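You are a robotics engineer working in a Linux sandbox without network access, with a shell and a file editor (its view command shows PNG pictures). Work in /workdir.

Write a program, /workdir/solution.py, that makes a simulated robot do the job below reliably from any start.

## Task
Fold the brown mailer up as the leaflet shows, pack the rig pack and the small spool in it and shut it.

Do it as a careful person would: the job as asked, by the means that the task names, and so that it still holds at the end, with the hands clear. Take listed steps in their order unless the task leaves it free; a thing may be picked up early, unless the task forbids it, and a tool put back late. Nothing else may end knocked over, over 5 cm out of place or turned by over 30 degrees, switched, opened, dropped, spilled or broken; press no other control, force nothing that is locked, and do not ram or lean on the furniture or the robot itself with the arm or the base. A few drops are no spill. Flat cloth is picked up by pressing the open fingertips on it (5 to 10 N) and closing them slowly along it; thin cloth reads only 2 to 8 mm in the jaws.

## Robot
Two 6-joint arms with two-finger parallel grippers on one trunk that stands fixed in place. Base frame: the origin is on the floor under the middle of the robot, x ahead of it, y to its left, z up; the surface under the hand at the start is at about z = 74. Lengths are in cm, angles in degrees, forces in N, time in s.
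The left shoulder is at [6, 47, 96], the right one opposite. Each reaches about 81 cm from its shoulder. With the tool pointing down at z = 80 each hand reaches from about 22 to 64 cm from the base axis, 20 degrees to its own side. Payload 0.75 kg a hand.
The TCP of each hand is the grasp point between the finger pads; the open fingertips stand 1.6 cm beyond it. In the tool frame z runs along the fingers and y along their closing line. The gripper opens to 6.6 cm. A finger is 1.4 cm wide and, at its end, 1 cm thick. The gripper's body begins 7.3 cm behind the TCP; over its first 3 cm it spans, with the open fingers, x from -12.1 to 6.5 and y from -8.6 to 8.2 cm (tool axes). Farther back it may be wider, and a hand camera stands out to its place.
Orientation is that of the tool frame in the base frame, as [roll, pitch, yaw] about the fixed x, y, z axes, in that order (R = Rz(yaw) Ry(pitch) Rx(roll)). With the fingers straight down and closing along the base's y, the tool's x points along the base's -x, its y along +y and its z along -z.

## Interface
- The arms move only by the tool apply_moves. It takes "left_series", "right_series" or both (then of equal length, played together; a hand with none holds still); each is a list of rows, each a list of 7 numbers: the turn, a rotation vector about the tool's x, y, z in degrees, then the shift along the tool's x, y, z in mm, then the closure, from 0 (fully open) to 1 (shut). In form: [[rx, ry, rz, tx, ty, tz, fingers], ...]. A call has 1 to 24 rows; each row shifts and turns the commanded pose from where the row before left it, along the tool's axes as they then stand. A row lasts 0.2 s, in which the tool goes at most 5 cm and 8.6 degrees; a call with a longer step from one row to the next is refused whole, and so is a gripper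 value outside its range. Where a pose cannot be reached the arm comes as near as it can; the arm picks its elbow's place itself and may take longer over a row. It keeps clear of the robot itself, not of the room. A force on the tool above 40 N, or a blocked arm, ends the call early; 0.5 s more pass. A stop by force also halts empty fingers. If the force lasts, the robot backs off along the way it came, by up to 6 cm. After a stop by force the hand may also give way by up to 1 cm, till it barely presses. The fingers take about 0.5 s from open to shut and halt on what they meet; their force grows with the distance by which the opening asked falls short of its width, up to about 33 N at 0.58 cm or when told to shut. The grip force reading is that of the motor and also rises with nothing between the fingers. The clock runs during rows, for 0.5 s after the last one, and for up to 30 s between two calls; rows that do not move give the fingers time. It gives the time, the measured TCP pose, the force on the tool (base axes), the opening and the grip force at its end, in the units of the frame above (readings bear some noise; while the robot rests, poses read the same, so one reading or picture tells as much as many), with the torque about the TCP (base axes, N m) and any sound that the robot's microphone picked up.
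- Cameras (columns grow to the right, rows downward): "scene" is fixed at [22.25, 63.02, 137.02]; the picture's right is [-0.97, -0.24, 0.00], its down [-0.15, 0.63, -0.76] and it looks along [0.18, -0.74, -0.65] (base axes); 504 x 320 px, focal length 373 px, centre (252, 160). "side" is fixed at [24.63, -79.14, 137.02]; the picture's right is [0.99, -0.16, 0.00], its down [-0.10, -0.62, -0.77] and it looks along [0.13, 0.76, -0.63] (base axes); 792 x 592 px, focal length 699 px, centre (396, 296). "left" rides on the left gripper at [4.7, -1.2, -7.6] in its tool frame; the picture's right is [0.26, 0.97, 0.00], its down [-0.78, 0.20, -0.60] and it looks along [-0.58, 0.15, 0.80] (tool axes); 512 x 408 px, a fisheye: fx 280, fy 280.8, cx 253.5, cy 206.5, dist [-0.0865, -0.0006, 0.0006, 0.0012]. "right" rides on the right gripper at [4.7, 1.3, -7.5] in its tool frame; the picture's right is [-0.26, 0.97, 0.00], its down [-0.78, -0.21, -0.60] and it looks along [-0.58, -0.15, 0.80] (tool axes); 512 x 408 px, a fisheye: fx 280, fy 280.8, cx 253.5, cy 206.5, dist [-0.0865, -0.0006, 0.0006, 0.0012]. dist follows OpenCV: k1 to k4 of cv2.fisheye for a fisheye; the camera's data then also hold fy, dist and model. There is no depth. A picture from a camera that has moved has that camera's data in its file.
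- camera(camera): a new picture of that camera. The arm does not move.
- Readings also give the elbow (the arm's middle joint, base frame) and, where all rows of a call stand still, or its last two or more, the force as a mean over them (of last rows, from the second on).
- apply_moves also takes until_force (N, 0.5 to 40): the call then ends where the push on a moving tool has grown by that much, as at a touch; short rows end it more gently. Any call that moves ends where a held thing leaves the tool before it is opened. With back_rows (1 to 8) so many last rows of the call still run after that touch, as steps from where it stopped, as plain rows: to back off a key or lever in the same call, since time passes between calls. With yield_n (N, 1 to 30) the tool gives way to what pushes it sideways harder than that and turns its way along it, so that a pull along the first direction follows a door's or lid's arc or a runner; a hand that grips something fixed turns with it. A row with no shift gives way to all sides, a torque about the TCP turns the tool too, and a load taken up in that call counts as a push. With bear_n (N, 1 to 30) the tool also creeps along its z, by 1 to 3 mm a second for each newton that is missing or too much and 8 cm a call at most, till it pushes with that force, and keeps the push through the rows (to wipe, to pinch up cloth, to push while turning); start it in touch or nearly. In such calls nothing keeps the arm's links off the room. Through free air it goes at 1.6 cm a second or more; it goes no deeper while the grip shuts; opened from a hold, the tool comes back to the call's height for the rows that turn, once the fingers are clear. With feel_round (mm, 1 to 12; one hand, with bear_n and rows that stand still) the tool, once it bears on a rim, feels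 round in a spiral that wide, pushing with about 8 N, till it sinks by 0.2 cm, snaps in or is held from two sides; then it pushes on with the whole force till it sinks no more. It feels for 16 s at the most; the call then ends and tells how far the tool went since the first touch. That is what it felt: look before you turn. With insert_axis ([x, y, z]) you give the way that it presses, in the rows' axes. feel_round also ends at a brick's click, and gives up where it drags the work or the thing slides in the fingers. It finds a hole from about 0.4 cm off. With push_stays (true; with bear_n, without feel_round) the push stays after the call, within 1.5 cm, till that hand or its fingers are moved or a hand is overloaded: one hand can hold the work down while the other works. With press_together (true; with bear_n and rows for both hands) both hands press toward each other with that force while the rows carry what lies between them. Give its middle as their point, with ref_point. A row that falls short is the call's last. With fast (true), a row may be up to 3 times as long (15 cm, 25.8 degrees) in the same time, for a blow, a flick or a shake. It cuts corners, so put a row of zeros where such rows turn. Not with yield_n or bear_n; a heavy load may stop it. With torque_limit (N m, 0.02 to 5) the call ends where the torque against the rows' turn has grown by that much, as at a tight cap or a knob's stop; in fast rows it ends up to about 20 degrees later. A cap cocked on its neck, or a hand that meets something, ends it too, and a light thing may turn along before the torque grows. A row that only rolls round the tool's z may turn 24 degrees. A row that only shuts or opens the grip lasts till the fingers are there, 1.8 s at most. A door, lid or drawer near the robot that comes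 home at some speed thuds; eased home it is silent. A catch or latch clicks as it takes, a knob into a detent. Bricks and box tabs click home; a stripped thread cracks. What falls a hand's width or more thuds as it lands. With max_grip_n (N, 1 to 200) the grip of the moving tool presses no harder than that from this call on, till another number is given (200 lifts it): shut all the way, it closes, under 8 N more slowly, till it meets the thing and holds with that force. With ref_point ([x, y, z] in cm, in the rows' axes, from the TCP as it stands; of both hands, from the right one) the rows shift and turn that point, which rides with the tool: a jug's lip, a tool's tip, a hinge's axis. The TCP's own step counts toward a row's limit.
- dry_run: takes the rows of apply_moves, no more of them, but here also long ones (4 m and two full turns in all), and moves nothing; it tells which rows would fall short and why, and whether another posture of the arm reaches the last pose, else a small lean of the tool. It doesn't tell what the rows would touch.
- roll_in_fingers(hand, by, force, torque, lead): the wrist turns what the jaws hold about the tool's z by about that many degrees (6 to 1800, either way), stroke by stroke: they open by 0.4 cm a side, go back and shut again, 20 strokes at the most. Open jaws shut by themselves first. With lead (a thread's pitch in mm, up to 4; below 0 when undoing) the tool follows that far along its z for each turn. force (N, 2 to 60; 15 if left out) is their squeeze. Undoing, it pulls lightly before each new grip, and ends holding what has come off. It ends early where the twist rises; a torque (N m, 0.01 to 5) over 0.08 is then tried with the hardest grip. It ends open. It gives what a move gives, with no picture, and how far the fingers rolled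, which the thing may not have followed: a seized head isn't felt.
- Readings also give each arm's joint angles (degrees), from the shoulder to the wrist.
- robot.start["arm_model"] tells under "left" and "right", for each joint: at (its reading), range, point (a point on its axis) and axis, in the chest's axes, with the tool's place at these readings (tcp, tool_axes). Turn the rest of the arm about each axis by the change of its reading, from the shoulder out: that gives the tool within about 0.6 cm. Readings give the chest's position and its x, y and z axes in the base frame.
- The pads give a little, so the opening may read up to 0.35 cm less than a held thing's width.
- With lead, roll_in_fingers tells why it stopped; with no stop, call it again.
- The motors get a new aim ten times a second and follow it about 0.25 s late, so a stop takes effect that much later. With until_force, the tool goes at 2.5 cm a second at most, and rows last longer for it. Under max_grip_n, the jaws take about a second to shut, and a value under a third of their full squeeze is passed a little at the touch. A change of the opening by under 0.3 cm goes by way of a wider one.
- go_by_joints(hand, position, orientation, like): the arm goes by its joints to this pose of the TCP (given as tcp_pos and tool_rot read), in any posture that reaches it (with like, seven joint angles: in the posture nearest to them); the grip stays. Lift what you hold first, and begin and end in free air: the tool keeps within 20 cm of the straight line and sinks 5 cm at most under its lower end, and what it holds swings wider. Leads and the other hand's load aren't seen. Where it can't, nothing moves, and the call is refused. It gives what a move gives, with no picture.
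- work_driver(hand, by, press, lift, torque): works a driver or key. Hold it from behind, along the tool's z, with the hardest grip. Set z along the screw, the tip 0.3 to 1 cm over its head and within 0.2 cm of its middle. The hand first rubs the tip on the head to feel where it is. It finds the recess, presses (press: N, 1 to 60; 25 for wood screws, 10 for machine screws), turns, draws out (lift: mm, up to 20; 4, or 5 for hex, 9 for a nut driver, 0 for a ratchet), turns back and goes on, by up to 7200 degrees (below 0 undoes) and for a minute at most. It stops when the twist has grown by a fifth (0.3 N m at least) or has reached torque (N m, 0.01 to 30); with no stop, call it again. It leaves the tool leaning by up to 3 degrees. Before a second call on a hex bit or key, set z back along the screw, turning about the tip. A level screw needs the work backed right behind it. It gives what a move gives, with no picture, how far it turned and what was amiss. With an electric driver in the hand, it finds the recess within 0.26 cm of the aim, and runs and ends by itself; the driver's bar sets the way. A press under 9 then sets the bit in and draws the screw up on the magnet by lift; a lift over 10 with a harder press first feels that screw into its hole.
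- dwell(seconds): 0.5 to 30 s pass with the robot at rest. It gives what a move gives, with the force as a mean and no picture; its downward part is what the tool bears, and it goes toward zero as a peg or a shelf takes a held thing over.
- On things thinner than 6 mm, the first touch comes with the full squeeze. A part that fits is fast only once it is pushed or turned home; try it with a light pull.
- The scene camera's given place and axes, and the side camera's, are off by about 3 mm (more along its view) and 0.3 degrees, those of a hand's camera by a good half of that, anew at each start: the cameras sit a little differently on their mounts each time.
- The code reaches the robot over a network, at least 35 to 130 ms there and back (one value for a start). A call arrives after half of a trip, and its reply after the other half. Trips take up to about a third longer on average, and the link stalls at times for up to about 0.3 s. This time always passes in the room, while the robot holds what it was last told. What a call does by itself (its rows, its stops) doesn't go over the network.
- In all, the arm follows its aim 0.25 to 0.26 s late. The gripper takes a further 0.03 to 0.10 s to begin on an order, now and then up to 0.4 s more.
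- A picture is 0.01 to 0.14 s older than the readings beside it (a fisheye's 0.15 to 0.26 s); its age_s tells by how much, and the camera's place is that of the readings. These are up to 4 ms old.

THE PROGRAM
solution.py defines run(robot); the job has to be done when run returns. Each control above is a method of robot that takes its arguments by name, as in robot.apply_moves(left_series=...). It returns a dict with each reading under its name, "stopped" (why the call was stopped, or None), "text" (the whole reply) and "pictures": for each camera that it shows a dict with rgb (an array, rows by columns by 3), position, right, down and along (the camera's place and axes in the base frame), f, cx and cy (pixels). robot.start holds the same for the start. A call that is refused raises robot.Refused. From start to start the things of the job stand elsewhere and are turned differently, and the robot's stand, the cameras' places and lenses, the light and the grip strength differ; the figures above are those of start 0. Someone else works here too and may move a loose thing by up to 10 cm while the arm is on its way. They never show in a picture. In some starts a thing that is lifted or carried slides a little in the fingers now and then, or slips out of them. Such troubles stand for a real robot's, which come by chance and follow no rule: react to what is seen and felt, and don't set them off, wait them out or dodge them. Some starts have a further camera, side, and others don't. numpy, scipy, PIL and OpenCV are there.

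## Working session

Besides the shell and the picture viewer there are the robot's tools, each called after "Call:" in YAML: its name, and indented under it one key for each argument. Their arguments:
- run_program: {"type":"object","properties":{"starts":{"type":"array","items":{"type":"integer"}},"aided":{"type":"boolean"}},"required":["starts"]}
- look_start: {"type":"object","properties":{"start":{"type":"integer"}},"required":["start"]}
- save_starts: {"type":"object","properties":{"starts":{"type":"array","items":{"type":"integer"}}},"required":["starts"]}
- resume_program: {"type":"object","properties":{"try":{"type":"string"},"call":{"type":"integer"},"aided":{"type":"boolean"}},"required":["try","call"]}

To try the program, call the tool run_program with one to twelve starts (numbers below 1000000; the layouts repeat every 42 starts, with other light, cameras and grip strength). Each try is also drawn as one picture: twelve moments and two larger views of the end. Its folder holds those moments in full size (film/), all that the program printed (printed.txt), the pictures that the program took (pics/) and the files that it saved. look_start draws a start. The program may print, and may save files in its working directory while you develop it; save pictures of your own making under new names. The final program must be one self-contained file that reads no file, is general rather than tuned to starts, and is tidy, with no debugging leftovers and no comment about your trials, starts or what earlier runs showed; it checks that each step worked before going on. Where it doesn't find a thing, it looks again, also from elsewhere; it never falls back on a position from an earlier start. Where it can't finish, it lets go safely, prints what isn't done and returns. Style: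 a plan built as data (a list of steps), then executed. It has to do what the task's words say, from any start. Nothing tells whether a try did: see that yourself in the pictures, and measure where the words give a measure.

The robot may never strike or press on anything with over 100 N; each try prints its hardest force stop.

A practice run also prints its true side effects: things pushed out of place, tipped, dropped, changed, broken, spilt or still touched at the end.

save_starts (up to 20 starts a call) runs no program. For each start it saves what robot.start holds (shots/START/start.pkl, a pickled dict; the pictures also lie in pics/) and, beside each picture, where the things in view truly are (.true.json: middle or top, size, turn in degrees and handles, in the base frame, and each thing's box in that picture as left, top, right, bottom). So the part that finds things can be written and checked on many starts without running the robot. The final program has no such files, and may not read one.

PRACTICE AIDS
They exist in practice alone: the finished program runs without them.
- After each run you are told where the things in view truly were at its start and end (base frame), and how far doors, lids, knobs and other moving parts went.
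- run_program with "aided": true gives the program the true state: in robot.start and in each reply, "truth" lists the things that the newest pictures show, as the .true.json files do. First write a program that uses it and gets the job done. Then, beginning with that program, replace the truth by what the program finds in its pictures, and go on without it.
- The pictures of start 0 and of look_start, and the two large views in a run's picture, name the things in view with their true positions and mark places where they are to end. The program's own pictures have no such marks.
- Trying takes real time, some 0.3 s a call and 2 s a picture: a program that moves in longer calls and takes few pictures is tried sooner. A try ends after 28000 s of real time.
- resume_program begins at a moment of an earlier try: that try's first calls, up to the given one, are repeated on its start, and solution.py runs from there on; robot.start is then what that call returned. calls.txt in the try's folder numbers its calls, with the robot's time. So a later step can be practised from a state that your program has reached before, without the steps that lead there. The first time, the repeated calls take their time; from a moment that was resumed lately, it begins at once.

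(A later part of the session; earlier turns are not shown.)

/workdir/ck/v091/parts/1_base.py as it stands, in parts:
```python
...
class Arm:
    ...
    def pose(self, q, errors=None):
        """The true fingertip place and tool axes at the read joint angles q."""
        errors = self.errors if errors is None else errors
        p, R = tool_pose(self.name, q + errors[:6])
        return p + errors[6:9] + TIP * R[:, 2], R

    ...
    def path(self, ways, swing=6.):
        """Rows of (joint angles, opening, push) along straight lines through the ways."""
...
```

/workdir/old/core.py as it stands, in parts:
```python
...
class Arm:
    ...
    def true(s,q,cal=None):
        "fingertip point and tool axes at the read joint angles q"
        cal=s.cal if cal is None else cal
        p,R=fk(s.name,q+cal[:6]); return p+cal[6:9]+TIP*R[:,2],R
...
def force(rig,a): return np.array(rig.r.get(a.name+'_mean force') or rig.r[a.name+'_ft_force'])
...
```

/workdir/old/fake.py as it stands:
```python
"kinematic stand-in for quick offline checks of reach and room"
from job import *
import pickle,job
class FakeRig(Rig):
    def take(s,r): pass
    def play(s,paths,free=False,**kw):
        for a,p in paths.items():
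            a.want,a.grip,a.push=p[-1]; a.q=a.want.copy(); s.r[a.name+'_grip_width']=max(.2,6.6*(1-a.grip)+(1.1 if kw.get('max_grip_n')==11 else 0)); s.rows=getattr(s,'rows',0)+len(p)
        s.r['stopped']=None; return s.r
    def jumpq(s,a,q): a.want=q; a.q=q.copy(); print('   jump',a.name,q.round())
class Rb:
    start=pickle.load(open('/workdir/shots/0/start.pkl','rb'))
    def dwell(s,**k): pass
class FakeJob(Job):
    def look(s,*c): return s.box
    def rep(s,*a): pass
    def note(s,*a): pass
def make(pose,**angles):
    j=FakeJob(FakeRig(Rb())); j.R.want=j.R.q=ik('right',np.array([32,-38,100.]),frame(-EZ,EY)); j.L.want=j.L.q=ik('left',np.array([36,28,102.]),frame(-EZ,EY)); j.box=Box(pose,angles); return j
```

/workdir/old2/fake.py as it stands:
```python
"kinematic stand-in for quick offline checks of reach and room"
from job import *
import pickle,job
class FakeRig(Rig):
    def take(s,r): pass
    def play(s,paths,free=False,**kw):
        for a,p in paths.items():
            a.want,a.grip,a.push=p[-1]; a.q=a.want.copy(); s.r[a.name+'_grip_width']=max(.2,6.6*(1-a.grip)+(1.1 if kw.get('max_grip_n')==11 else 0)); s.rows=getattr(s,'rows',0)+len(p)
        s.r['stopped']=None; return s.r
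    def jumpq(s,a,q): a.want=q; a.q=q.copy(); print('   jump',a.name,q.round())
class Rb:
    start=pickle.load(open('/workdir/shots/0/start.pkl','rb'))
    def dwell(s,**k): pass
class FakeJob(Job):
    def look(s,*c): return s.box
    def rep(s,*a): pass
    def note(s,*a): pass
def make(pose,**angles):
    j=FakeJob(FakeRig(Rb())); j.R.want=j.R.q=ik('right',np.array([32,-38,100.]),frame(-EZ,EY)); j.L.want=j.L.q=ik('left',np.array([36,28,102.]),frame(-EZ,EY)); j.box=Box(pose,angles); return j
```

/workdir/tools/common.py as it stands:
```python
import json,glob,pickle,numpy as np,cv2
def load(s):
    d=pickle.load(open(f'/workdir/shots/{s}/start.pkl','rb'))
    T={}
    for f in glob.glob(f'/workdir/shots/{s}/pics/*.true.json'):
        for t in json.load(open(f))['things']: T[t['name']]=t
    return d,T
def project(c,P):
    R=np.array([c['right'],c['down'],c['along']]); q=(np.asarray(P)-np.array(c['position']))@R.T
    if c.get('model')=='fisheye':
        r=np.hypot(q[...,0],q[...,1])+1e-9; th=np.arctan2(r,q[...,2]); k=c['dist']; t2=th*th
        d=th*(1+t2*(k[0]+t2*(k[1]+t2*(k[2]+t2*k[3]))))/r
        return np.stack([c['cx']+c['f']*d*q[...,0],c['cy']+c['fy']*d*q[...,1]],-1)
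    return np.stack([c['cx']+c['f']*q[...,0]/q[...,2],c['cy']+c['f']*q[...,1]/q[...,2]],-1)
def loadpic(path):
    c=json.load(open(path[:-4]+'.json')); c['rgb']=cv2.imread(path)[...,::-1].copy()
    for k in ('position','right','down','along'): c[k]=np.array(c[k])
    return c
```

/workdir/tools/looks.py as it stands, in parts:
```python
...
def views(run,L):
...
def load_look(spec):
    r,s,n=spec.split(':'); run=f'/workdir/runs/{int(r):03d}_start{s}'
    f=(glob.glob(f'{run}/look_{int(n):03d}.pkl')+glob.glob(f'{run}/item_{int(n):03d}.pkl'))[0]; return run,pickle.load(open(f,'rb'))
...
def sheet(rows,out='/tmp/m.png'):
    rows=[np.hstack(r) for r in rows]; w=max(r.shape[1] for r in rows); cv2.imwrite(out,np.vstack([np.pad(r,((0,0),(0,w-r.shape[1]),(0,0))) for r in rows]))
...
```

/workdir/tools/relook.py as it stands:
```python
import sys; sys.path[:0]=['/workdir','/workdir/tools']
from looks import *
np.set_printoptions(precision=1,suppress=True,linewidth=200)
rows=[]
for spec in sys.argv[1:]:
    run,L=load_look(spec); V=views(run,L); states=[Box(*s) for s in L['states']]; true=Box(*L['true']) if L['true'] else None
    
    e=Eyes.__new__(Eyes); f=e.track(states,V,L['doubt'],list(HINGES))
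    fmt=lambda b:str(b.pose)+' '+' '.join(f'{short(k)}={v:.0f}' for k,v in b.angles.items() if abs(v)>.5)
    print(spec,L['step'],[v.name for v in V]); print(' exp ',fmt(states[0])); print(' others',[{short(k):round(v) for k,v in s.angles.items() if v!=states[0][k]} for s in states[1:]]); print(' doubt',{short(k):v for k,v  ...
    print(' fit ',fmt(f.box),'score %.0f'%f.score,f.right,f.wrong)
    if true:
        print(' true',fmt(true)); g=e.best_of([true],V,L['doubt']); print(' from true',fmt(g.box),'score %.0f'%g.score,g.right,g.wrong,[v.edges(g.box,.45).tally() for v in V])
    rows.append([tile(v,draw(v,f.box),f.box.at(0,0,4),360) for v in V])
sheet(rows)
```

```bash
cd /workdir && sed -n 330,508p parts/3_eyes.py
```

```text
    def settle(views):
        for view in views:
            view.place = view.reckoned(view.camera.errors)

    @staticmethod
    def find_blank(views):
        doubts = [[1.5, 1.5, 1, 4, 4, 4] if view.camera.arm else [.5, .5, .5, .3, .3, .3] for view in views]
        fits = [fit(box, views, dict(x=3, y=3, yaw=6), doubts, (3, 2, 1.2, .7, .4))
                for box in search(Box((38, 15, -90)), views, 21, 180)]
        return max(fits, key=lambda found: found.score)

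    def sight(self, view, blank):
        """Note where the flat blank says that this view's camera is."""
        fits, reckoned = [], view.place
        for seen in [blank] + (search(blank, [view], 6, 12, 1) if view.camera.arm else []):
            R = blank.R @ seen.R.T
            view.place = reckoned.carried(R, blank.origin - R @ seen.origin)
            doubt = [3, 3, 3, 8, 8, 8] if view.camera.arm else [2, 2, .5, .4, .4, 2]
            fits.append(fit(blank, [view], {}, [doubt], (2.5, 1.8, 1.2, .7, .4, .3)))
        best = max(fits, key=lambda found: found.score)
        view.place = best.places[0] if best.good else reckoned
        if best.good:
            self.shots.append((view, best.places[0].carried(blank.R.T, -blank.R.T @ blank.origin), best.spread))
        return best.good

    def calibrate(self, blank, cameras):
        """Fit the cameras' and arms' errors to the sightings; with several cameras also the blank's pose."""
        errors = [camera.errors for camera in cameras]
        doubt = np.concatenate([[3, 3, 5] if len(cameras) > 1 else [1e-3] * 3] + [(c.arm or c).DOUBT for c in cameras])
        ends = np.cumsum([3] + [len(e) for e in errors])
        shots = [(view, seen, cameras.index(view.camera), np.linalg.inv(np.linalg.cholesky(
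            spread + np.diag([.1] * 3 + [.3] * 3 if view.camera.arm else [.03] * 6)**2)))
            for view, seen, spread in self.shots if view.camera in cameras]

        def misses(x):
            box, parts = Box(blank.pose + x[:3]), np.split(x, ends)[1:]
            return np.concatenate([weight @ view.reckoned(parts[i]).offset_to(seen.carried(box.R, box.origin))
                                   for view, seen, i, weight in shots] + [x / doubt])
        x = np.concatenate([NOTHING] + errors)
        for loss in ('soft_l1', 'cauchy'):
            x = least_squares(misses, x, loss=loss, f_scale=2, x_scale=doubt, ftol=1e-4).x
        for own, part in zip(errors, np.split(x, ends)[1:]):
            own[:] = part
        return Box(blank.pose + x[:3])

    @staticmethod
    def best_of(states, views, doubt, head_start=4):
        """The state that fits best. The first one is the expected one and gets a head start."""
        doubts = [[.2, .2, .2, .5, .5, .5] if view.camera.arm else [.15] * 6 for view in views]
        first = fit(states[0], views, doubt, doubts, (1.6, 1, .6, .4))
        first.score += head_start
        others = [fit(state.moved(first.box.pose if first.good else state.pose), views, doubt, doubts, (1, .6, .4))
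                  for state in states[1:]]
        return max([first] + others, key=lambda found: found.score)

    def track(self, states, views, doubt, loose):
        """The same. While many edges stay unexplained, the mailer is also sought farther off,
        and then each of its loose hinges at other angles."""
        best = self.best_of(states, views, doubt)
        if not best.sure:
            best = max([best] + [self.best_of([state.moved(guess.pose) for state in states], views, {**doubt, 'x': 2, 'y': 2, 'yaw': 5})
                                 for guess in search(states[0], views, 13, 40)], key=attrgetter('score'))
        for name in loose:
            if not best.sure:
                others = [best.box.folded(**{name: best.box[name] + by}) for by in (-42, -28, -14, 14, 28, 42)]
                best = self.best_of([best.box] + others, views, {**doubt, name: 8}, 25)
        return best


class Table:
    """What stands on the table: the boards, which are low, and the leaflet, which leans away."""
    CORNER, CELL, CELLS = np.array([10., -50]), .5, (160, 220)

    def __init__(self, views, blank):
        cells = np.moveaxis(np.indices(self.CELLS), 0, -1) * self.CELL + self.CORNER
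        points = np.dstack([cells, np.full(self.CELLS, TABLE)])
        bare, wood = np.zeros(self.CELLS), np.zeros(self.CELLS)
        for view in views:
            eye = view.place.position
            past_stand = eye[0] + (cells[..., 0] - eye[0]) * (eye[2] - 84) / (eye[2] - TABLE) > 19
            steep = -unit(points - eye)[..., 2]
            weight = (view.coarse_at(view.hidden.astype(np.float32), points, 1) < .1) * past_stand * steep**2 * (steep > .3)
            pixels = view.pixels(points).astype(np.float32)
            brown, light = (cv2.remap(image, pixels, None, cv2.INTER_LINEAR) for image in (view.brown, view.light))
            plain = (abs(brown) < .035) & (abs(light + .08) < .37)
            bare += weight * np.where(plain, 1.5, -1. * (light > -.45))
            wood += weight * np.where(brown > .07, 1, -1. * (light > -.45))
        under = beyond(((points.reshape(-1, 3) - blank.origin) @ blank.R)[None]).min(0).reshape(self.CELLS) < 1.2
        free = self.opened(~self.opened(~(bare > 0) & ~under, 1.5), 2.5)
        boards = np.zeros(self.CELLS, np.uint8)
        labels, count = ndimage.label(self.opened((wood > 0) & ~under, 1))
        for piece in (labels == i + 1 for i in range(count)):
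            hull = cv2.fillConvexPoly(np.zeros_like(boards), cv2.convexHull(cv2.findNonZero(piece.astype(np.uint8))), 1)
            if piece.sum() > 60 and cells[piece][:, 0].mean() < 65 and free[abs(self.away(hull) - 2.5) < 1].mean() > .3:
                boards |= hull
        ahead = cells - blank.pose[:2]
        leaflet = ~free & (self.away(boards) > 1) & (ahead[..., 0] > np.maximum(12, .8 * abs(ahead[..., 1])))
        self.to_board, self.to_leaflet = self.away(boards), self.away(self.opened(leaflet, 5))
        self.to_edge = self.away(~free & (self.to_board > 2))

    def away(self, mask):
        return ndimage.distance_transform_edt(mask == 0) * self.CELL if mask.any() else np.full(self.CELLS, 99.)

    def opened(self, mask, width):
        return self.away(self.away(~mask) > width / 2) <= width / 2

    def at(self, grid, points):
        i, j = np.clip(np.rint((points[..., :2] - self.CORNER) / self.CELL).astype(int), 0, np.array(self.CELLS) - 1).T
        return grid[i, j].T

    def room(self, points, boards=2.7):
        """The least distance from the points to the leaflet and to what lies on the boards."""
        height = points[:, 2] - TABLE
        return min((self.at(self.to_leaflet, points) + .25 * height - .5).min(),
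                   np.maximum(self.at(self.to_board, points) - .5, height - boards).min())

    def room_to_lie(self, rim):
        """The same for the mailer, whose base also has to stay on the table."""
        return min(self.room(rim), off_stand(rim), self.at(self.to_edge, rim[:16]).min())


THICK, BOARD = 1.7, .9
AROUND = np.array([heading(azimuth) for azimuth in range(0, 360, 15)])


@dataclass
class Item:
    """A thing to pack. It is told by a patch: the pack's blue body, the spool's white label."""
    name: str
    width: float
    round: bool
    play: float     # how far the patch's outline may stray
    slot: float     # its place along the mailer

    def corners(self, place):
        patch = 2.25 * AROUND + THICK / 2 * EZ if self.round else list(product((-2.5, 2.5), (-3.25, 3.25), (-.85, .85)))
        return patch @ turn(EZ * place[3]).T + place[:3]

    def patches(self, view):
        masks = [(view.light > level) & (abs(view.brown) < .07) for level in (-.5, -.15, .2)] if self.round else [view.brown < -.13]
        for mask in masks:
            for contour in cv2.findContours(mask.astype(np.uint8), cv2.RETR_LIST, cv2.CHAIN_APPROX_NONE)[0]:
                if 25 < len(contour) < 900 and cv2.contourArea(contour, True) < 0:
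                    yield view.camera.rays_at(contour[:, 0].astype(float)) @ view.place.axes.T

    def match(self, view, rays, level):
        """The share of a patch's outline that the item explains if it lies on this level, and its place then."""
        flat = lambda toward: view.landing(toward, level + THICK)
        outline, place = flat(rays), lambda x: np.array([x[0], x[1], level + THICK / 2, x[2]])
        area = lambda points: cv2.contourArea(cv2.convexHull(points[:, :2].astype(np.float32)))
        shape = lambda x: flat(self.corners(place(x)) - view.place.position)
        pixel = length(outline[0] - view.place.position) / view.camera.focal[0]
        middle, reach = outline.mean(0)[:2], (outline @ AROUND.T).max(0) + pixel * (.4 if self.round else 1.5)
        if length(middle - [42, -8]) > 45 or not .45 < area(outline) / area(shape([*middle, 0])) < 1.3:
            return 0, None
        middle += (reach - (shape([*middle, 0]) @ AROUND.T).max(0)) @ AROUND[:, :2] * 2 / len(AROUND)
        misses = lambda x: np.r_[(shape(x) @ AROUND.T).max(0) + x[3] - reach, x[3]]
        best = min((least_squares(misses, [*middle, yaw, 0], loss='cauchy', f_scale=.12, x_scale=[1, 1, 15, 1], ftol=1e-4)
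                    for yaw in ((0,) if self.round else (0, 45, 90, 135))), key=lambda result: result.cost)
        found, fitting = place(best.x), abs(best.fun[:-1]) < self.play + .6 * pixel
        if self.round:
            ring = lambda image, radius: ndimage.map_coordinates(
                image, view.pixels(found[:3] + THICK / 2 * EZ + radius * AROUND).T[::-1], order=1)
            fitting &= (np.median(ring(view.light, 1.8)) - ring(view.light, 2.5) > .35) & (ring(view.brown, 2.5) > -.13)
        return fitting.mean() * (best.fun.min() > -3.2 * self.play - pixel), found

    def spot(self, view, level=None):
        """The item's middle and yaw, or None. With no level given, it lies on a board or on the table."""
        matches = [(*self.match(view, rays, level or TABLE + BOARD), rays) for rays in self.patches(view)]
        share, place, rays = max(matches, key=lambda match: match[0], default=(0, None, None))
        if share < .55:
            return None
        on_board = view.coarse_at(view.evidence, place[:3] - THICK / 2 * EZ + 4.3 * AROUND).sum() > 0
        return place if level or on_board else self.match(view, rays, TABLE)[1]


PACK, SPOOL = Item('rig pack', 5., False, .16, -1.9), Item('small spool', 5.4, True, .08, 3.7)
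```

```bash
cd /workdir && export OMP_NUM_THREADS=1; python tools/relook.py 91:47:364 91:47:367 91:47:380
```

```text
91:47:364 hold_lid ['scene', 'side', 'left']
 exp  [ 31.3  10.  -92.4] front=87 back=88 lid=-43 tuck=-1 beL=90 beR=90 feL=90 feR=90 oL=90 oR=90 tL=91 tR=91 iL=88 iR=88 wR=18
 others []
 doubt {'x': 1, 'y': 1}
 fit  [ 31.4  10.1 -92.2] front=84 back=82 lid=-44 tuck=3 beL=95 beR=86 feL=101 feR=84 oL=98 oR=89 tL=107 tR=78 iL=81 iR=101 wR=24 score 126 162.0 129.0
 true [ 31.4  10.  -92. ] front=84 back=84 lid=-45 tuck=-1 beL=89 beR=89 feL=89 feR=90 oL=90 oR=90 tL=91 tR=91 iL=88 iR=88 wR=16
 from true [ 31.4  10.1 -92.2] front=85 back=84 lid=-46 beL=86 beR=89 feL=89 feR=90 oL=94 oR=89 tL=96 tR=88 iL=89 iR=88 wR=16 score 103 135.0 115.0 [array([0., 0., 0.]), array([37.2, 55. , 43. ]), array([30.2, 47. , 66. ])]
91:47:367 hold_lid ['scene', 'side', 'left']
 exp  [ 31.3  10.  -92.4] front=87 back=88 lid=-43 tuck=-1 beL=90 beR=90 feL=90 feR=90 oL=90 oR=90 tL=91 tR=91 iL=88 iR=88 wR=18
 others []
 doubt {'x': 1, 'y': 1}
 fit  [ 31.4  10.1 -92.2] front=84 back=83 lid=-44 tuck=1 beL=95 beR=86 feL=101 feR=85 oL=98 oR=90 tL=107 tR=84 iL=81 iR=81 wL=-1 wR=23 score 112 139.0 122.0
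 true [ 31.4  10.  -92. ] front=84 back=84 lid=-45 tuck=-1 beL=89 beR=89 feL=89 feR=90 oL=90 oR=90 tL=91 tR=91 iL=88 iR=88 wR=16
 from true [ 31.4  10.1 -92. ] front=84 back=84 lid=-46 beL=86 beR=89 feL=90 feR=90 oL=94 oR=89 tL=96 tR=88 iL=89 iR=88 wR=16 score 77 131.0 133.0 [array([0., 0., 0.]), array([43.7, 60. , 43. ]), array([59.1, 68. , 53. ])]
91:47:380 hold_lid ['scene', 'side', 'left']
 exp  [ 31.5  10.1 -92.1] front=87 back=88 lid=-46 tuck=-1 beL=90 beR=90 feL=90 feR=90 oL=90 oR=90 tL=91 tR=91 iL=88 iR=88 wR=19
 others []
 doubt {'x': 1, 'y': 1}
 fit  [ 31.4  10.1 -92. ] front=83 back=83 lid=-44 tuck=-3 beL=92 beR=46 feL=100 feR=85 oL=99 oR=91 tL=113 tR=76 iL=73 iR=103 wL=-1 wR=26 score 123 164.0 140.0
 true [ 31.4  10.  -92. ] front=84 back=84 lid=-45 tuck=-1 beL=89 beR=89 feL=89 feR=90 oL=90 oR=90 tL=91 tR=91 iL=88 iR=88 wR=16
 from true [ 31.4  10.  -91.9] front=84 back=84 lid=-45 beL=89 beR=89 feL=90 feR=90 oL=94 oR=89 tL=96 tR=87 iL=89 iR=88 wR=16 score 110 143.0 119.0 [array([1., 1., 0.]), array([43.5, 61. , 43. ]), array([73.8, 73. , 46. ])]
```

View /tmp/m.png

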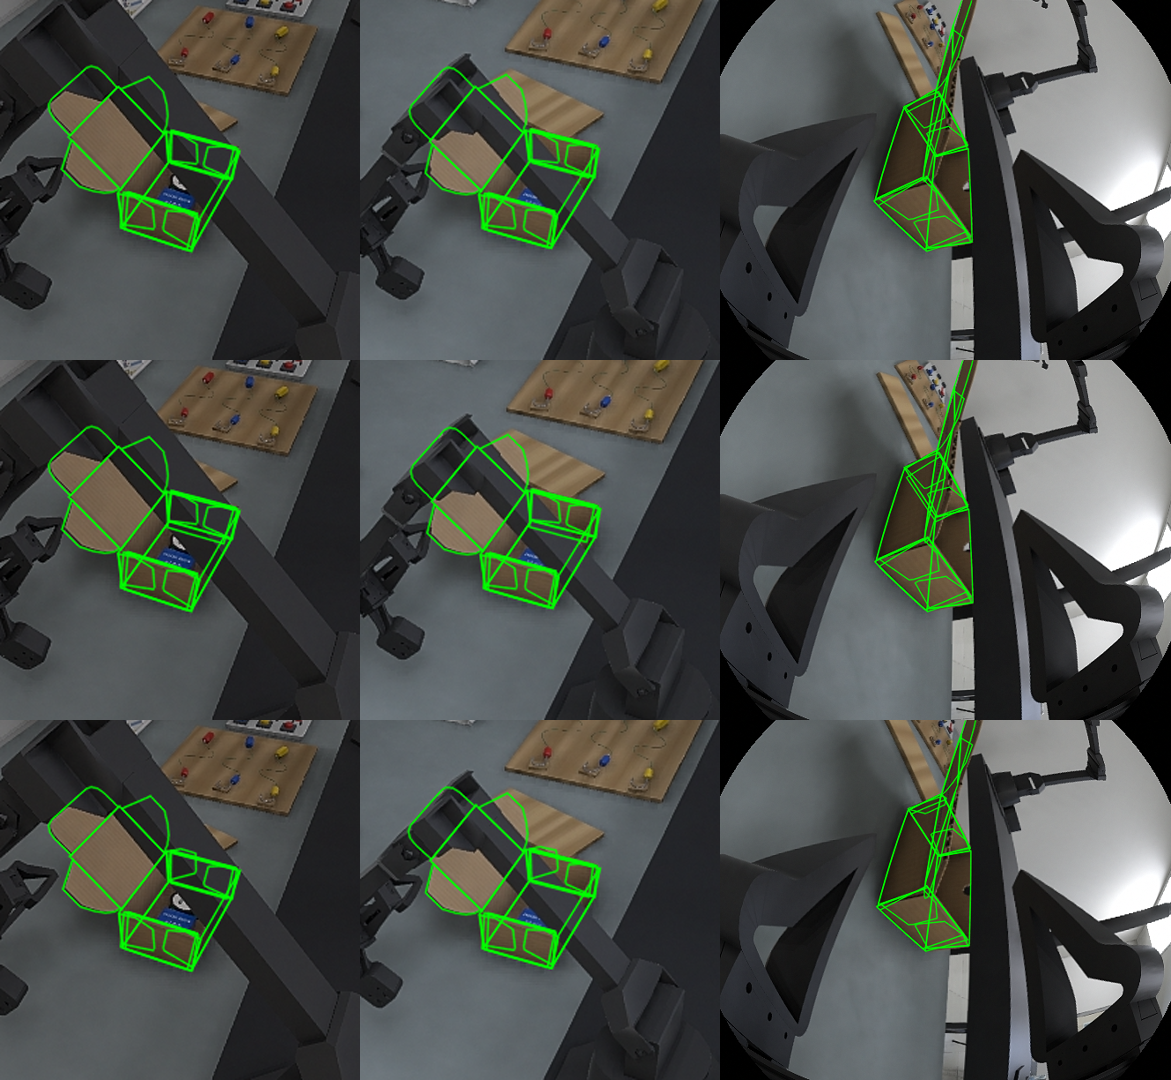

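```bash
cd /workdir && export OMP_NUM_THREADS=1; python tools/looks.py 91:81:251 91:81:260; ls runs/091_start81/film; cat parts/2_model.py
```

```text
00_0s.png
01_75s.png
02_126s.png
03_210s.png
04_291s.png
05_342s.png
06_400s.png
07_466s.png
08_538s.png
09_590s.png
10_622s.png
11_660s.png
# ---------------------------------------------------------------- shapes

SIDE = {'L': -1, 'R': 1}
CARD = .3
LEVEL = dict(lift=0., tip=0., rock=0.)


def mirrored(points):
    return [(-x, y) for x, y in points[::-1]]


def blank():
    """The outline of each panel in the flat blank, and the hinges as (parent, point, way out)."""
    halves = {'base': [(8.83, -5.15), (8.83, 5.15)], 'front': [(8.5, -10.95), (8.5, -5.15)],
              'back': [(8.5, 5.15), (8.5, 10.95)], 'lid': [(7.68, 10.95), (7.68, 20.96)],
              'tuck': [(7.3, 20.96), (7.3, 24), (7, 25.1), (6.2, 25.9), (5.1, 26.2)]}
    outlines = {name: half + mirrored(half) for name, half in halves.items()}
    hinges = {'front': ('base', (0, -5.15), (0, -1)), 'back': ('base', (0, 5.15), (0, 1)),
              'lid': ('back', (0, 10.95), (0, 1)), 'tuck': ('lid', (0, 20.96), (0, 1))}
    ear = [(8.5, 5.5), (13.1, 5.5), (13.3, 6), (13.3, 9.2), (10.8, 10.65), (8.5, 10.8)]
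    paired = {'back_ear': ('back', ear), 'front_ear': ('front', [(x, -y) for x, y in ear[::-1]]),
              'outer': ('base', [(8.83, -5.3), (14.62, -5.3), (14.62, 5.3), (8.83, 5.3)]),
              'top': ('outer{}', [(14.62, -4.95), (15.31, -4.95), (15.31, 4.95), (14.62, 4.95)]),
              'inner': ('top{}', [(15.31, -4.92), (20.95, -4.6), (20.95, 4.6), (15.31, 4.92)]),
              'wing': ('lid', [(7.68, 11.1), (9, 11.55), (10.3, 12.4), (11.5, 13.7), (12.7, 15.5), (12.7, 18.65),
                               (7.68, 20.4)])}
    for (name, (parent, points)), (side, sign) in product(paired.items(), SIDE.items()):
        outlines[name + side] = points if sign > 0 else mirrored(points)
        hinges[name + side] = parent.format(side), (sign * points[0][0], 0), (sign, 0)
    return {name: np.array(points, float) for name, points in outlines.items()}, hinges


OUTLINES, HINGES = blank()
PANELS = list(OUTLINES)


def borders():
    """For each panel the lines (nx, ny, -d) that bound it."""
    lines = np.zeros((len(PANELS), 10, 3), np.float32)
    for row, points in zip(lines, OUTLINES.values()):
        out = unit(np.roll(points, -1, 0) - points)[:, ::-1] * [1, -1]
        row[:] = np.resize(np.c_[out, -(out * points).sum(1)], row.shape)
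    return lines


BORDERS = borders()


def beyond(flat, panels=slice(None)):
    """How far points (panel, point, xy) lie outside their panels' outlines."""
    lines = BORDERS[panels]
    return (lines[..., :2] @ np.swapaxes(flat[..., :2], -1, -2) + lines[..., 2:]).max(-2)


def rest_after(angle):
    """Where a crease springs back to after it was held at an angle."""
    return .635 * np.sign(angle) * max(abs(angle) - 15, 0)


class Box:
    """The mailer: its pose (x, y, yaw) and its hinge angles. Three more entries tell how it is
    held: lift, tip (raises the right end) and rock (raises the front)."""

    def __init__(self, pose, angles=()):
        self.pose = np.array(pose, float)
        self.angles = {**dict.fromkeys(HINGES, 0.), **LEVEL, **dict(angles)}
        tip, rock = self['tip'], self['rock']
        self.R = turn(EZ * self.pose[2]) @ turn([-rock, -tip, 0])
        self.origin = np.array([*self.pose[:2], TABLE + self['lift'] + 8.98 * abs(sind(tip)) + 5.3 * abs(sind(rock))])
        self.placed = {'base': (self.R, self.at(0, 0, CARD / 2))}

    def __getitem__(self, name):
        return self.angles[name]

    def at(self, x, y, z):
        return self.R @ [x, y, z] + self.origin

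    def folded(self, **angles):
        return Box(self.pose, {**self.angles, **angles})

    def moved(self, pose):
        return Box(pose, self.angles)

    def panel(self, name):
        """The rotation and shift that take the flat blank's points to this panel's place."""
        if name not in self.placed:
            parent, (x, y), (dx, dy) = HINGES[name]
            R, shift = self.panel(parent)
            folded = R @ turn([dy * self[name], -dx * self[name], 0])
            self.placed[name] = folded, shift + (R - folded) @ [x, y, 0]
        return self.placed[name]

    def on(self, name, x, y, z=0):
        R, shift = self.panel(name)
        return R @ [x, y, z] + shift

    @cached_property
    def frames(self):
        return tuple(np.array(column, np.float32) for column in zip(*map(self.panel, PANELS)))

    def rim(self):
        """Points along all panels' edges; the base's come first."""
        return np.vstack([np.linspace(points, np.roll(points, 1, 0), 4, endpoint=False).reshape(-1, 2)
                          @ self.panel(name)[0][:, :2].T + self.panel(name)[1] for name, points in OUTLINES.items()])

    def tool(self, *args):
        return self.R @ hand_axes(*args)

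    def pinch(self, name, at, azimuth, sign):
        """A hand that lies in a panel's plane and comes from an azimuth of the flat blank."""
        R = self.panel(name)[0]
        return self.on(name, *at), frame(-R @ heading(azimuth), sign * R[:, 2])

    def distance(self, points, but=()):
        chosen = [i for i, name in enumerate(PANELS) if name not in but]
        R, shift = (column[chosen] for column in self.frames)
        flat = (points.astype(np.float32) - shift[:, None]) @ R
        return np.hypot(np.maximum(beyond(flat, chosen), 0), np.maximum(abs(flat[..., 2]) - CARD / 2, 0)).min()

    def contains(self, point):
        return (abs((point - self.origin) @ self.R - [0, 0, 2]) < [7, 4, 2]).all()

    def apart(self, other):
        """How far the mailer's ends lie from those of another state."""
        return length(self.pose[:2] - other.pose[:2]) + abs(wrap(self.pose[2] - other.pose[2])) / 5

    def toward(self, *states, count=None):
        """Close states from this one through the given ones."""
        out = []
        for a, b in zip((self,) + states, states):
            move, change = b.pose - a.pose, {name: b[name] - a[name] for name in a.angles}
            n = count or int(max(length(move[:2]) / 1.5, abs(move[2]) / 4, max(map(abs, change.values())) / 5)) + 1
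            out += [Box(a.pose + move * part, {name: a[name] + change[name] * part for name in change})
                    for part in np.arange(1, n + 1) / n]
        return out


def skin(a, b, step):
    """Points on the solid between two rectangles (x0, x1, y0, y1, z)."""
    layers, points = np.linspace(a, b, int(abs(b[4] - a[4]) / step) + 2), []
    for i, (x0, x1, y0, y1, z) in enumerate(layers):
        xs, ys = (np.linspace(lo, hi, int((hi - lo) / step) + 2) for lo, hi in ((x0, x1), (y0, y1)))
        points += [(x, y, z) for x, y in product(xs, ys) if i in (0, len(layers) - 1) or x in (x0, x1) or y in (y0, y1)]
    return np.array(points)


BODY = np.vstack([skin((-2, 2, -7.6, 7.6, -9.4), (-2, 2, -7.6, 7.6, -11.6), 1.4),
                  skin((-3, 3, -2.6, 2.6, -11.6), (-3, 3, -2.6, 2.6, -24), 2.2),
                  skin((3.5, 6.3, -2.3, 2.3, -9), (3.5, 6.6, -2.3, 2.3, -12), 1.6),
                  skin((-10.9, -10.2, -2.3, 2.3, -10), (-12.1, -6, -2.3, 2.3, -12.2), 1.6),
                  skin((-12.1, -3, -2.3, 2.3, -12.6), (-7, -3, -2.3, 2.3, -16.3), 2)])
FINGER = np.vstack([skin((-.67, .67, 0, .85, 0), (-2.4, 2.4, 0, 2.2, -6.3), .9),
                    skin((-2.4, 2.4, 0, 2.3, -7), (-2.2, 2.2, 0, 2.5, -9), 1.3)])
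SHUT_FINGERS = np.vstack([FINGER, FINGER * [1, -1, 1]])


def hand_points(p, R, gap, without=-1):
    """Points on the hand, without so much of the fingers' ends."""
    finger = FINGER[FINGER[:, 2] < -without] + [0, gap / 2, 0]
    return np.vstack([BODY, finger, finger * [1, -1, 1]]) @ R.T + p


def forearm_points(arm, q):
    _, points, _ = chain(arm.name, q + arm.errors[:6])
    return np.linspace(points[3], points[2], 14) + arm.errors[6:9]


def off_stand(points):
    """How far the points keep from the robot's own stand."""
    return np.maximum(points[:, 0] - 18, points[:, 2] - 83.7).min()


def lowest(R, gap=0):
    """How far the fingertips' lowest corner lies under their middle."""
    return .67 * abs(R[2, 0]) + (.8 + gap / 2) * abs(R[2, 1])


def touching(box, name, at, R, off=0, fingers=SHUT_FINGERS):
    """The place from which fingers touch a panel's outer face near a point."""
    flat = fingers @ R.T @ box.panel(name)[0] + [*at, 0]
    over = beyond(flat, PANELS.index(name)) < 0
    return box.on(name, *at, -CARD / 2 - off - flat[over, 2].max())


def behind(edge, inward, up, slope, depth, R, gap=0, off=0):
    """The place from which the leading fingertip touches a sloping plane from behind,
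    at some depth under an edge that lies in that plane."""
    normal, along = inward * sind(slope) + up * cosd(slope), cross(inward, up)
    across = R[:, 1] * np.sign(R[:, 1] @ inward + 1e-9)
    corners = [across * y + R[:, 0] * x for y in (gap / 2 + .85, gap / 2 if gap else -.85) for x in (-.67, .67)]
    corner = max(corners, key=lambda c: c @ normal)
    return edge - depth * (up * sind(slope) - inward * cosd(slope)) - off * normal - corner + (corner @ along) * along
```

View /tmp/m.png

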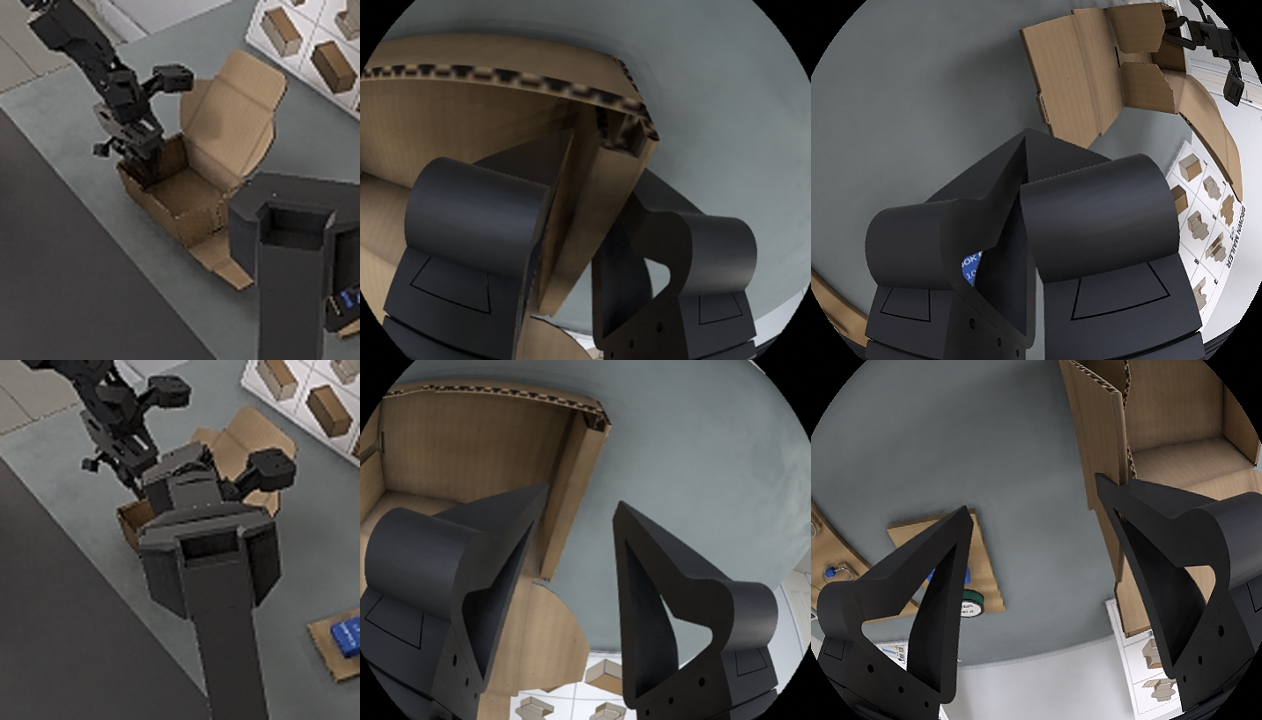

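```bash
cd /workdir && export OMP_NUM_THREADS=1; sed -n '/^close_right/,+8p' runs/090_start70/log.txt | head -14; ls runs/090_start70/pics | wc -l; cat > /tmp/v.py <<'E'
import sys; sys.path[:0]=['/workdir','/workdir/tools']
from looks import *
rows=[]
for spec in sys.argv[1:]:
    run,L=load_look(spec); V=views(run,L); true=Box(*L['true'])
    a=L['arms']['right']; p,R=a.pose(a.q)
    print(spec,'tip',((p-true.origin)@true.R).round(2),'z',(R[:,2]@true.R).round(2),'y',(R[:,1]@true.R).round(2),a.width,a.force@true.R, 'edge',((true.on('innerR',20.95,0)-true.origin)@true.R).round(2))
    for v in V:
        if v.name=='right': rows.append(cv2.resize(np.ascontiguousarray(v.raw[...,::-1]),None,fx=1.4,fy=1.4,interpolation=cv2.INTER_CUBIC))
sheet([[np.clip(255*(r/255.)**.7,0,255).astype(np.uint8) for r in rows]])
E
ls runs/090_start70/look_2[5-9]*; python /tmp/v.py 91:81:260
```

```text
close_right c286
    -0.4,180,14 
    @289  beR=80 TILT10 <feR-8>
    stop 294 row 16 (right hand): 49 N 
    STUCK 
    @297 31.8,14.1,-93 beR=88 oR=65 tR=50 iR=-36 tip=0 TILT1 <oR-18 tR-13 iR+105>
tip_up c300
    -1,180,7 
    @307 35.8,-34.9,-55 oR=34 tL=91 tR=34 iR=-46 TILT69 <LOST>
432
runs/090_start70/look_256.pkl
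runs/090_start70/look_264.pkl
runs/090_start70/look_271.pkl
runs/090_start70/look_276.pkl
runs/090_start70/look_283.pkl
runs/090_start70/look_289.pkl
runs/090_start70/look_297.pkl
91:81:260 tip [14.7  0.4 10.2] z [-0.1  0.2 -1. ] y [-1.   0.   0.1] 5.56 [-1.2 -0.3 -0.3] edge [12.3  0.  11.4]
```

```bash
cd /workdir && export OMP_NUM_THREADS=1; python /tmp/v.py 91:81:260 90:70:297
```

```text
91:81:260 tip [14.7  0.4 10.2] z [-0.1  0.2 -1. ] y [-1.   0.   0.1] 5.56 [-1.2 -0.3 -0.3] edge [12.3  0.  11.4]
90:70:297 tip [14.4  0.5  9.5] z [-0.2  0.2 -0.9] y [-1.   0.   0.2] 4.35 [-0.1 -0.2  0.7] edge [12.1 -0.  11.6]
```

View /tmp/m.png

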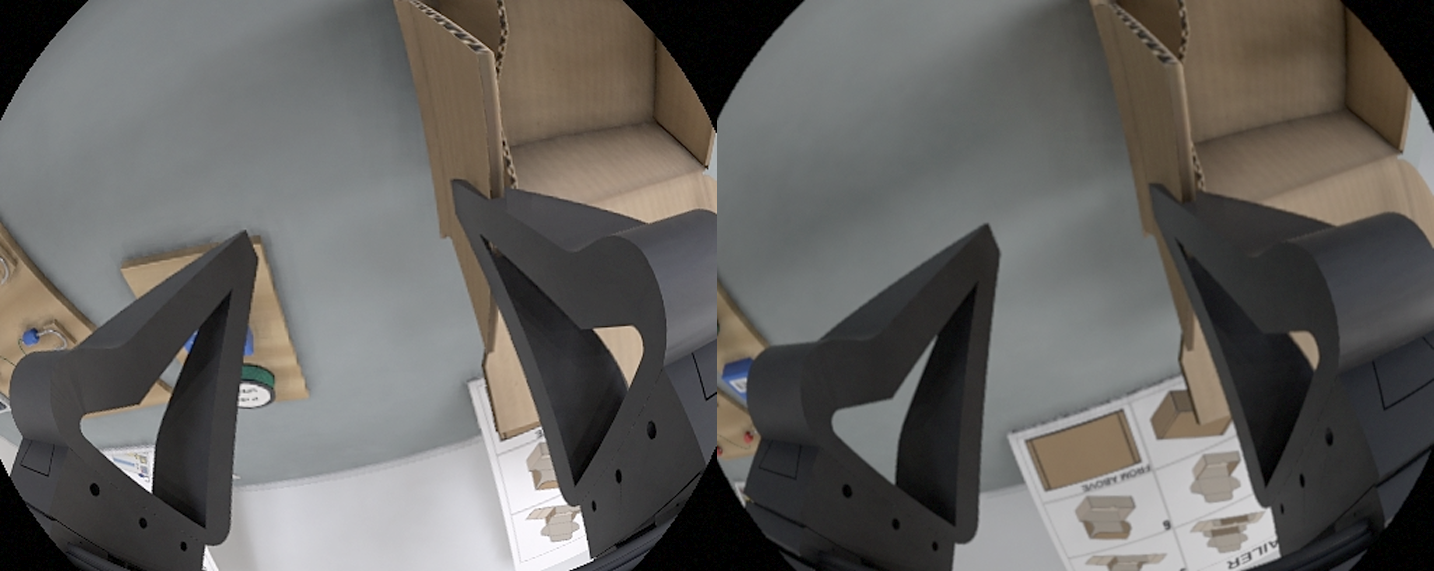

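```bash
cd /workdir && export OMP_NUM_THREADS=1; cat > /tmp/t.py <<'E'
import sys; sys.path[:0]=['/workdir','/workdir/tools']
from looks import *
np.set_printoptions(precision=1,suppress=True,linewidth=200)
for run in sorted(glob.glob('runs/089_*')+glob.glob('runs/09[01]_*')):
    Ls=[(f[-7:-4],pickle.load(open(f,'rb'))) for f in sorted(glob.glob(run+'/look_*.pkl'))]
    Ls=[(n,L) for n,L in Ls if L['step']=='close_right']
    if len(Ls)<2: continue
    (n0,A),(n1,B)=Ls[0],Ls[1]
    a=A['arms']['left']; t=Box(*A['true']) if A['true'] else None
    print(run[5:],n0,'from',A['true'][0],'lift %.1f'%A['states'][0][1]['lift'],'plan',B['states'][0][0],'got',B['true'][0] if B['true'] else '', 'oR %.1f'%A['known'].get('outerR',-99),'Lw %.2f'%a.width,'ears %d %d'%(A['true'][1]['back_earR'],A['true'][1]['front_earR']),'fb %d %d'%(A['true'][1]['front'],A['true'][1]['back']),'wR %d'%A['true'][1]['wingR'],A['arms']['right'].errors[3:9])
E
python /tmp/t.py
```

```text
089_start59 323 from [ 31.6  13.2 -92. ] lift 0.0 plan [ 31.    9.5 -92. ] got [ 30.8  10.1 -93. ] oR 0.2 Lw 0.94 ears 87 86 fb 87 89 wR 24 [ 2.   2.2 -1.3  0.4 -0.4  0.1]
089_start61 357 from [ 32.1  12.6 -91. ] lift 0.0 plan [ 31.    9.5 -92. ] got [ 31.1  10.2 -93. ] oR -0.0 Lw 0.90 ears 84 87 fb 85 89 wR 19 [ 4.8 -0.9 -0.6 -0.5 -0.7 -0.2]
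089_start62 301 from [ 31.8  13.2 -90. ] lift 0.0 plan [ 31.    9.5 -92. ] got [ 31.1  10.  -93. ] oR 0.3 Lw 0.87 ears 89 83 fb 90 88 wR 22 [ 0.9 -0.4 -0.5 -0.3 -0.2  0. ]
089_start63 321 from [ 32.  13. -90.] lift 0.0 plan [ 31.    9.5 -92. ] got [ 31.4   9.7 -93. ] oR 0.3 Lw 0.90 ears 84 100 fb 84 87 wR 25 [-0.7 -1.1  0.5 -0.2 -0.5 -0.4]
089_start64 322 from [ 31.9  13.1 -90. ] lift 0.0 plan [ 31.    9.5 -92. ] got [ 31.2  10.4 -94. ] oR 0.3 Lw 0.89 ears 95 81 fb 87 89 wR 22 [ 3.4  1.2  0.8 -0.2 -0.5 -0.1]
089_start65 256 from [ 31.7  13.2 -91. ] lift 0.0 plan [ 31.    9.5 -92. ] got [ 31.2  10.2 -93. ] oR 0.5 Lw 0.90 ears 79 82 fb 86 88 wR 23 [ 2.1  1.4 -1.4  0.7 -0.3 -0.2]
090_start68 266 from [ 31.6  13.1 -91. ] lift 0.0 plan [ 31.    9.5 -92. ] got [ 30.7  10.2 -93. ] oR 0.3 Lw 0.89 ears 80 80 fb 84 90 wR 22 [-2.3 -1.9  1.4 -0.7  0.6 -0.1]
090_start70 289 from [ 32.   13.1 -90. ] lift 0.0 plan [ 32.   13.1 -90.5] got [ 31.8  14.1 -93. ] oR 0.0 Lw 0.92 ears 80 87 fb 84 89 wR 26 [ 0.8  0.8  0.9  0.4 -0.1 -0.2]
090_start71 340 from [ 31.8  13.2 -91. ] lift 0.0 plan [ 31.    9.5 -92. ] got [ 31.4   9.8 -94. ] oR 0.3 Lw 0.90 ears 79 80 fb 84 90 wR 19 [-3.2 -5.1  1.8 -1.3  0.4  0.1]
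090_start72 293 from [ 31.5  13.3 -91. ] lift 0.0 plan [ 31.    9.5 -92. ] got [ 31.    9.8 -92. ] oR 0.1 Lw 0.90 ears 79 90 fb 84 88 wR 18 [ 1.4  1.  -2.7  0.5  0.1 -0.1]
090_start74 289 from [ 31.9  13.3 -90. ] lift 0.0 plan [ 31.    9.5 -92. ] got [ 31.2  10.  -93. ] oR 0.0 Lw 0.86 ears 81 74 fb 91 89 wR 22 [-2.1  0.3  3.  -0.1 -0.1 -0.2]
090_start75 369 from [ 32.   12.8 -91. ] lift 2.0 plan [ 31.   12.5 -92. ] got [ 30.9  13.3 -94. ] oR 0.7 Lw 0.94 ears 85 81 fb 84 86 wR 16 [ 2.8 -1.7  1.3 -0.6 -0.5 -0.4]
090_start76 283 from [ 32.   13.1 -91. ] lift 0.0 plan [ 31.    9.5 -92. ] got [ 31.5   9.9 -93. ] oR 0.2 Lw 0.85 ears 91 85 fb 85 90 wR 18 [ 0.6  0.4 -0.2 -0.  -0.5 -0. ]
090_start77 288 from [ 31.7  12.8 -91. ] lift 0.0 plan [ 31.    9.5 -92. ] got [ 31.1  10.3 -94. ] oR 0.3 Lw 0.89 ears 85 85 fb 87 89 wR 26 [ 2.2 -2.4  0.1 -1.  -0.2 -0.1]
090_start78 290 from [ 32.  13. -90.] lift 0.0 plan [ 31.    9.5 -92. ] got [ 31.4  10.3 -93. ] oR 0.0 Lw 0.88 ears 81 85 fb 84 89 wR 18 [-0.8  2.2  2.4  0.5 -0.2 -0.1]
091_start109 338 from [ 32.1  13.1 -89. ] lift 2.0 plan [ 31.    9.5 -92. ] got [ 31.6  10.2 -94. ] oR 0.1 Lw 0.85 ears 82 93 fb 89 85 wR 17 [ 0.8 -3.2 -0.6 -0.6 -0.3 -0. ]
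091_start110 259 from [ 31.8  13.  -91. ] lift 0.0 plan [ 31.    9.5 -92. ] got [ 31.5  10.  -93. ] oR 0.2 Lw 0.90 ears 83 75 fb 88 88 wR 19 [-2.1 -1.7  1.3  0.3  0.6 -0.6]
091_start112 302 from [ 32.   13.2 -90. ] lift 0.0 plan [ 31.    9.5 -92. ] got [ 31.5   9.9 -93. ] oR -0.9 Lw 0.90 ears 89 88 fb 88 87 wR 18 [ 1.   0.6  0.7  0.6 -0.7  0. ]
091_start115 277 from [ 31.9  12.9 -90. ] lift 2.0 plan [ 31.    9.5 -92. ] got [ 31.   10.1 -93. ] oR 0.4 Lw 0.88 ears 86 86 fb 88 88 wR 30 [-0.5 -1.9  0.2 -0.8  0.1 -0.2]
091_start47 302 from [ 32.   13.3 -91. ] lift 4.0 plan [ 31.    9.5 -92. ] got [ 31.5  10.  -92. ] oR -0.4 Lw 0.90 ears 89 82 fb 88 87 wR 15 [-3.2  0.8  0.7  0.2 -0.2  0. ]
091_start80 345 from [ 32.2  12.8 -90. ] lift 0.0 plan [ 31.    9.5 -92. ] got [ 31.3  10.4 -94. ] oR 0.2 Lw 0.87 ears 83 75 fb 84 88 wR 52 [-1.  -1.3 -0.5 -0.5 -0.  -0.1]
091_start81 251 from [ 31.8  13.1 -90. ] lift 0.0 plan [ 31.8  13.1 -90.9] got [ 31.4  12.3 -93. ] oR 0.4 Lw 0.85 ears 81 85 fb 84 89 wR 25 [-3.4 -1.   0.3 -0.   0.4  0. ]
091_start82 309 from [ 32.1  12.5 -91. ] lift 4.0 plan [ 31.    9.5 -92. ] got [ 31.1  10.3 -93. ] oR 0.2 Lw 0.86 ears 85 91 fb 85 88 wR 22 [ 2.2 -2.1  0.1  0.1 -0.4  0.2]
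091_start83 389 from [ 31.8  12.9 -90. ] lift 0.0 plan [ 31.    9.5 -92. ] got [ 31.5   9.7 -93. ] oR 0.2 Lw 0.91 ears 85 83 fb 89 88 wR 14 [ 6.7 -0.4  3.9 -0.  -0.7 -0.2]
```

```bash
cd /workdir; cat fake.py; python tools/looks.py 91:82:411 91:82:417 91:82:426
```

```text
"kinematic stand-in: runs the plan with ideal outcomes, to check reach and room"
import sys,pickle,time; sys.path[:0]=['/workdir','/workdir/tools']
import harness; from harness import *
from common import load
OUT=[]
class Rb:
    class Refused(Exception): pass
class FakeRig(Rig):
    rows_n=holding=0
    def play(s,paths,squeeze=200,**kw):
        for a,p in paths.items():
            a.want,a.gap,a.push=p[-1]; a.q=a.want.copy(); a.width=max(s.holding or .5,a.gap+(1.1 if squeeze<20 else 0)); s.holding=s.holding if a.gap>0 else 0; s.rows_n+=len(p)
    def jump(s,a,q): a.want=q; a.q=q.copy()
    def wait(s,t): pass
mailer.Rig=FakeRig
class FakeJob(Job):
    def observe(s,states,doubt): return states[0]
    def choose(s,arm,*a,**k):
        r=super().choose(arm,*a,**k); OUT.append((s.key,r[0],r[1][4:],r[2],s.box.pose)); return r
    def spot(s,item): s.rig.holding=item.width; return s.items[item.name]
    def fetch(s,item,place): super().fetch(item,place); s.rig.holding=0; s.items[item.name]=np.r_[s.box.at(item.slot,0,1.15),0]
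    def off_middle(s,item): return NOTHING
    def latch(s,arm,side,*k): super().latch(arm,side,*k); s.latched.add(side)
    def find_item(s,item): return s.items[item.name]
class Open:
    def room(s,p): return 9
    room_to_lie=lambda s,r:9
def make(start,table=None):
    d,T=load(start); rb=Rb(); rb.start=d; j=FakeJob(rb); m=T['brown mailer']; j.box=Box([*m['centre'][:2],m['yaw']]); j.table=table or Open(); j.key=''
    j.items={n:np.array([*T[n]['centre'],T[n]['yaw']]) for n in('rig pack','small spool')}
    j.park(j.right); return j
def dry(j,first=1,last=99):
    for stage in PLAN[first:last]:
        for step in stage.steps:
            j.key=step.act.__name__+''.join(' '+str(getattr(a,'name',a)) for a in step.args[:1])
            for j.attempt in range(step.tries):
                if step.done(j): break
                try: step.act(j,*step.args)
                except Stuck as e: return f'{j.key}: {e} at {j.box.pose}'
            if not step.done(j): return f'{j.key} not done'
if __name__=='__main__':
    j=make(int(sys.argv[1])); t=time.time(); print(dry(j),time.time()-t,j.rig.rows_n)
    for o in OUT: print(o[0],'%.1f'%o[1],o[2],str(o[3]).replace('np.float64',''),o[4])
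```

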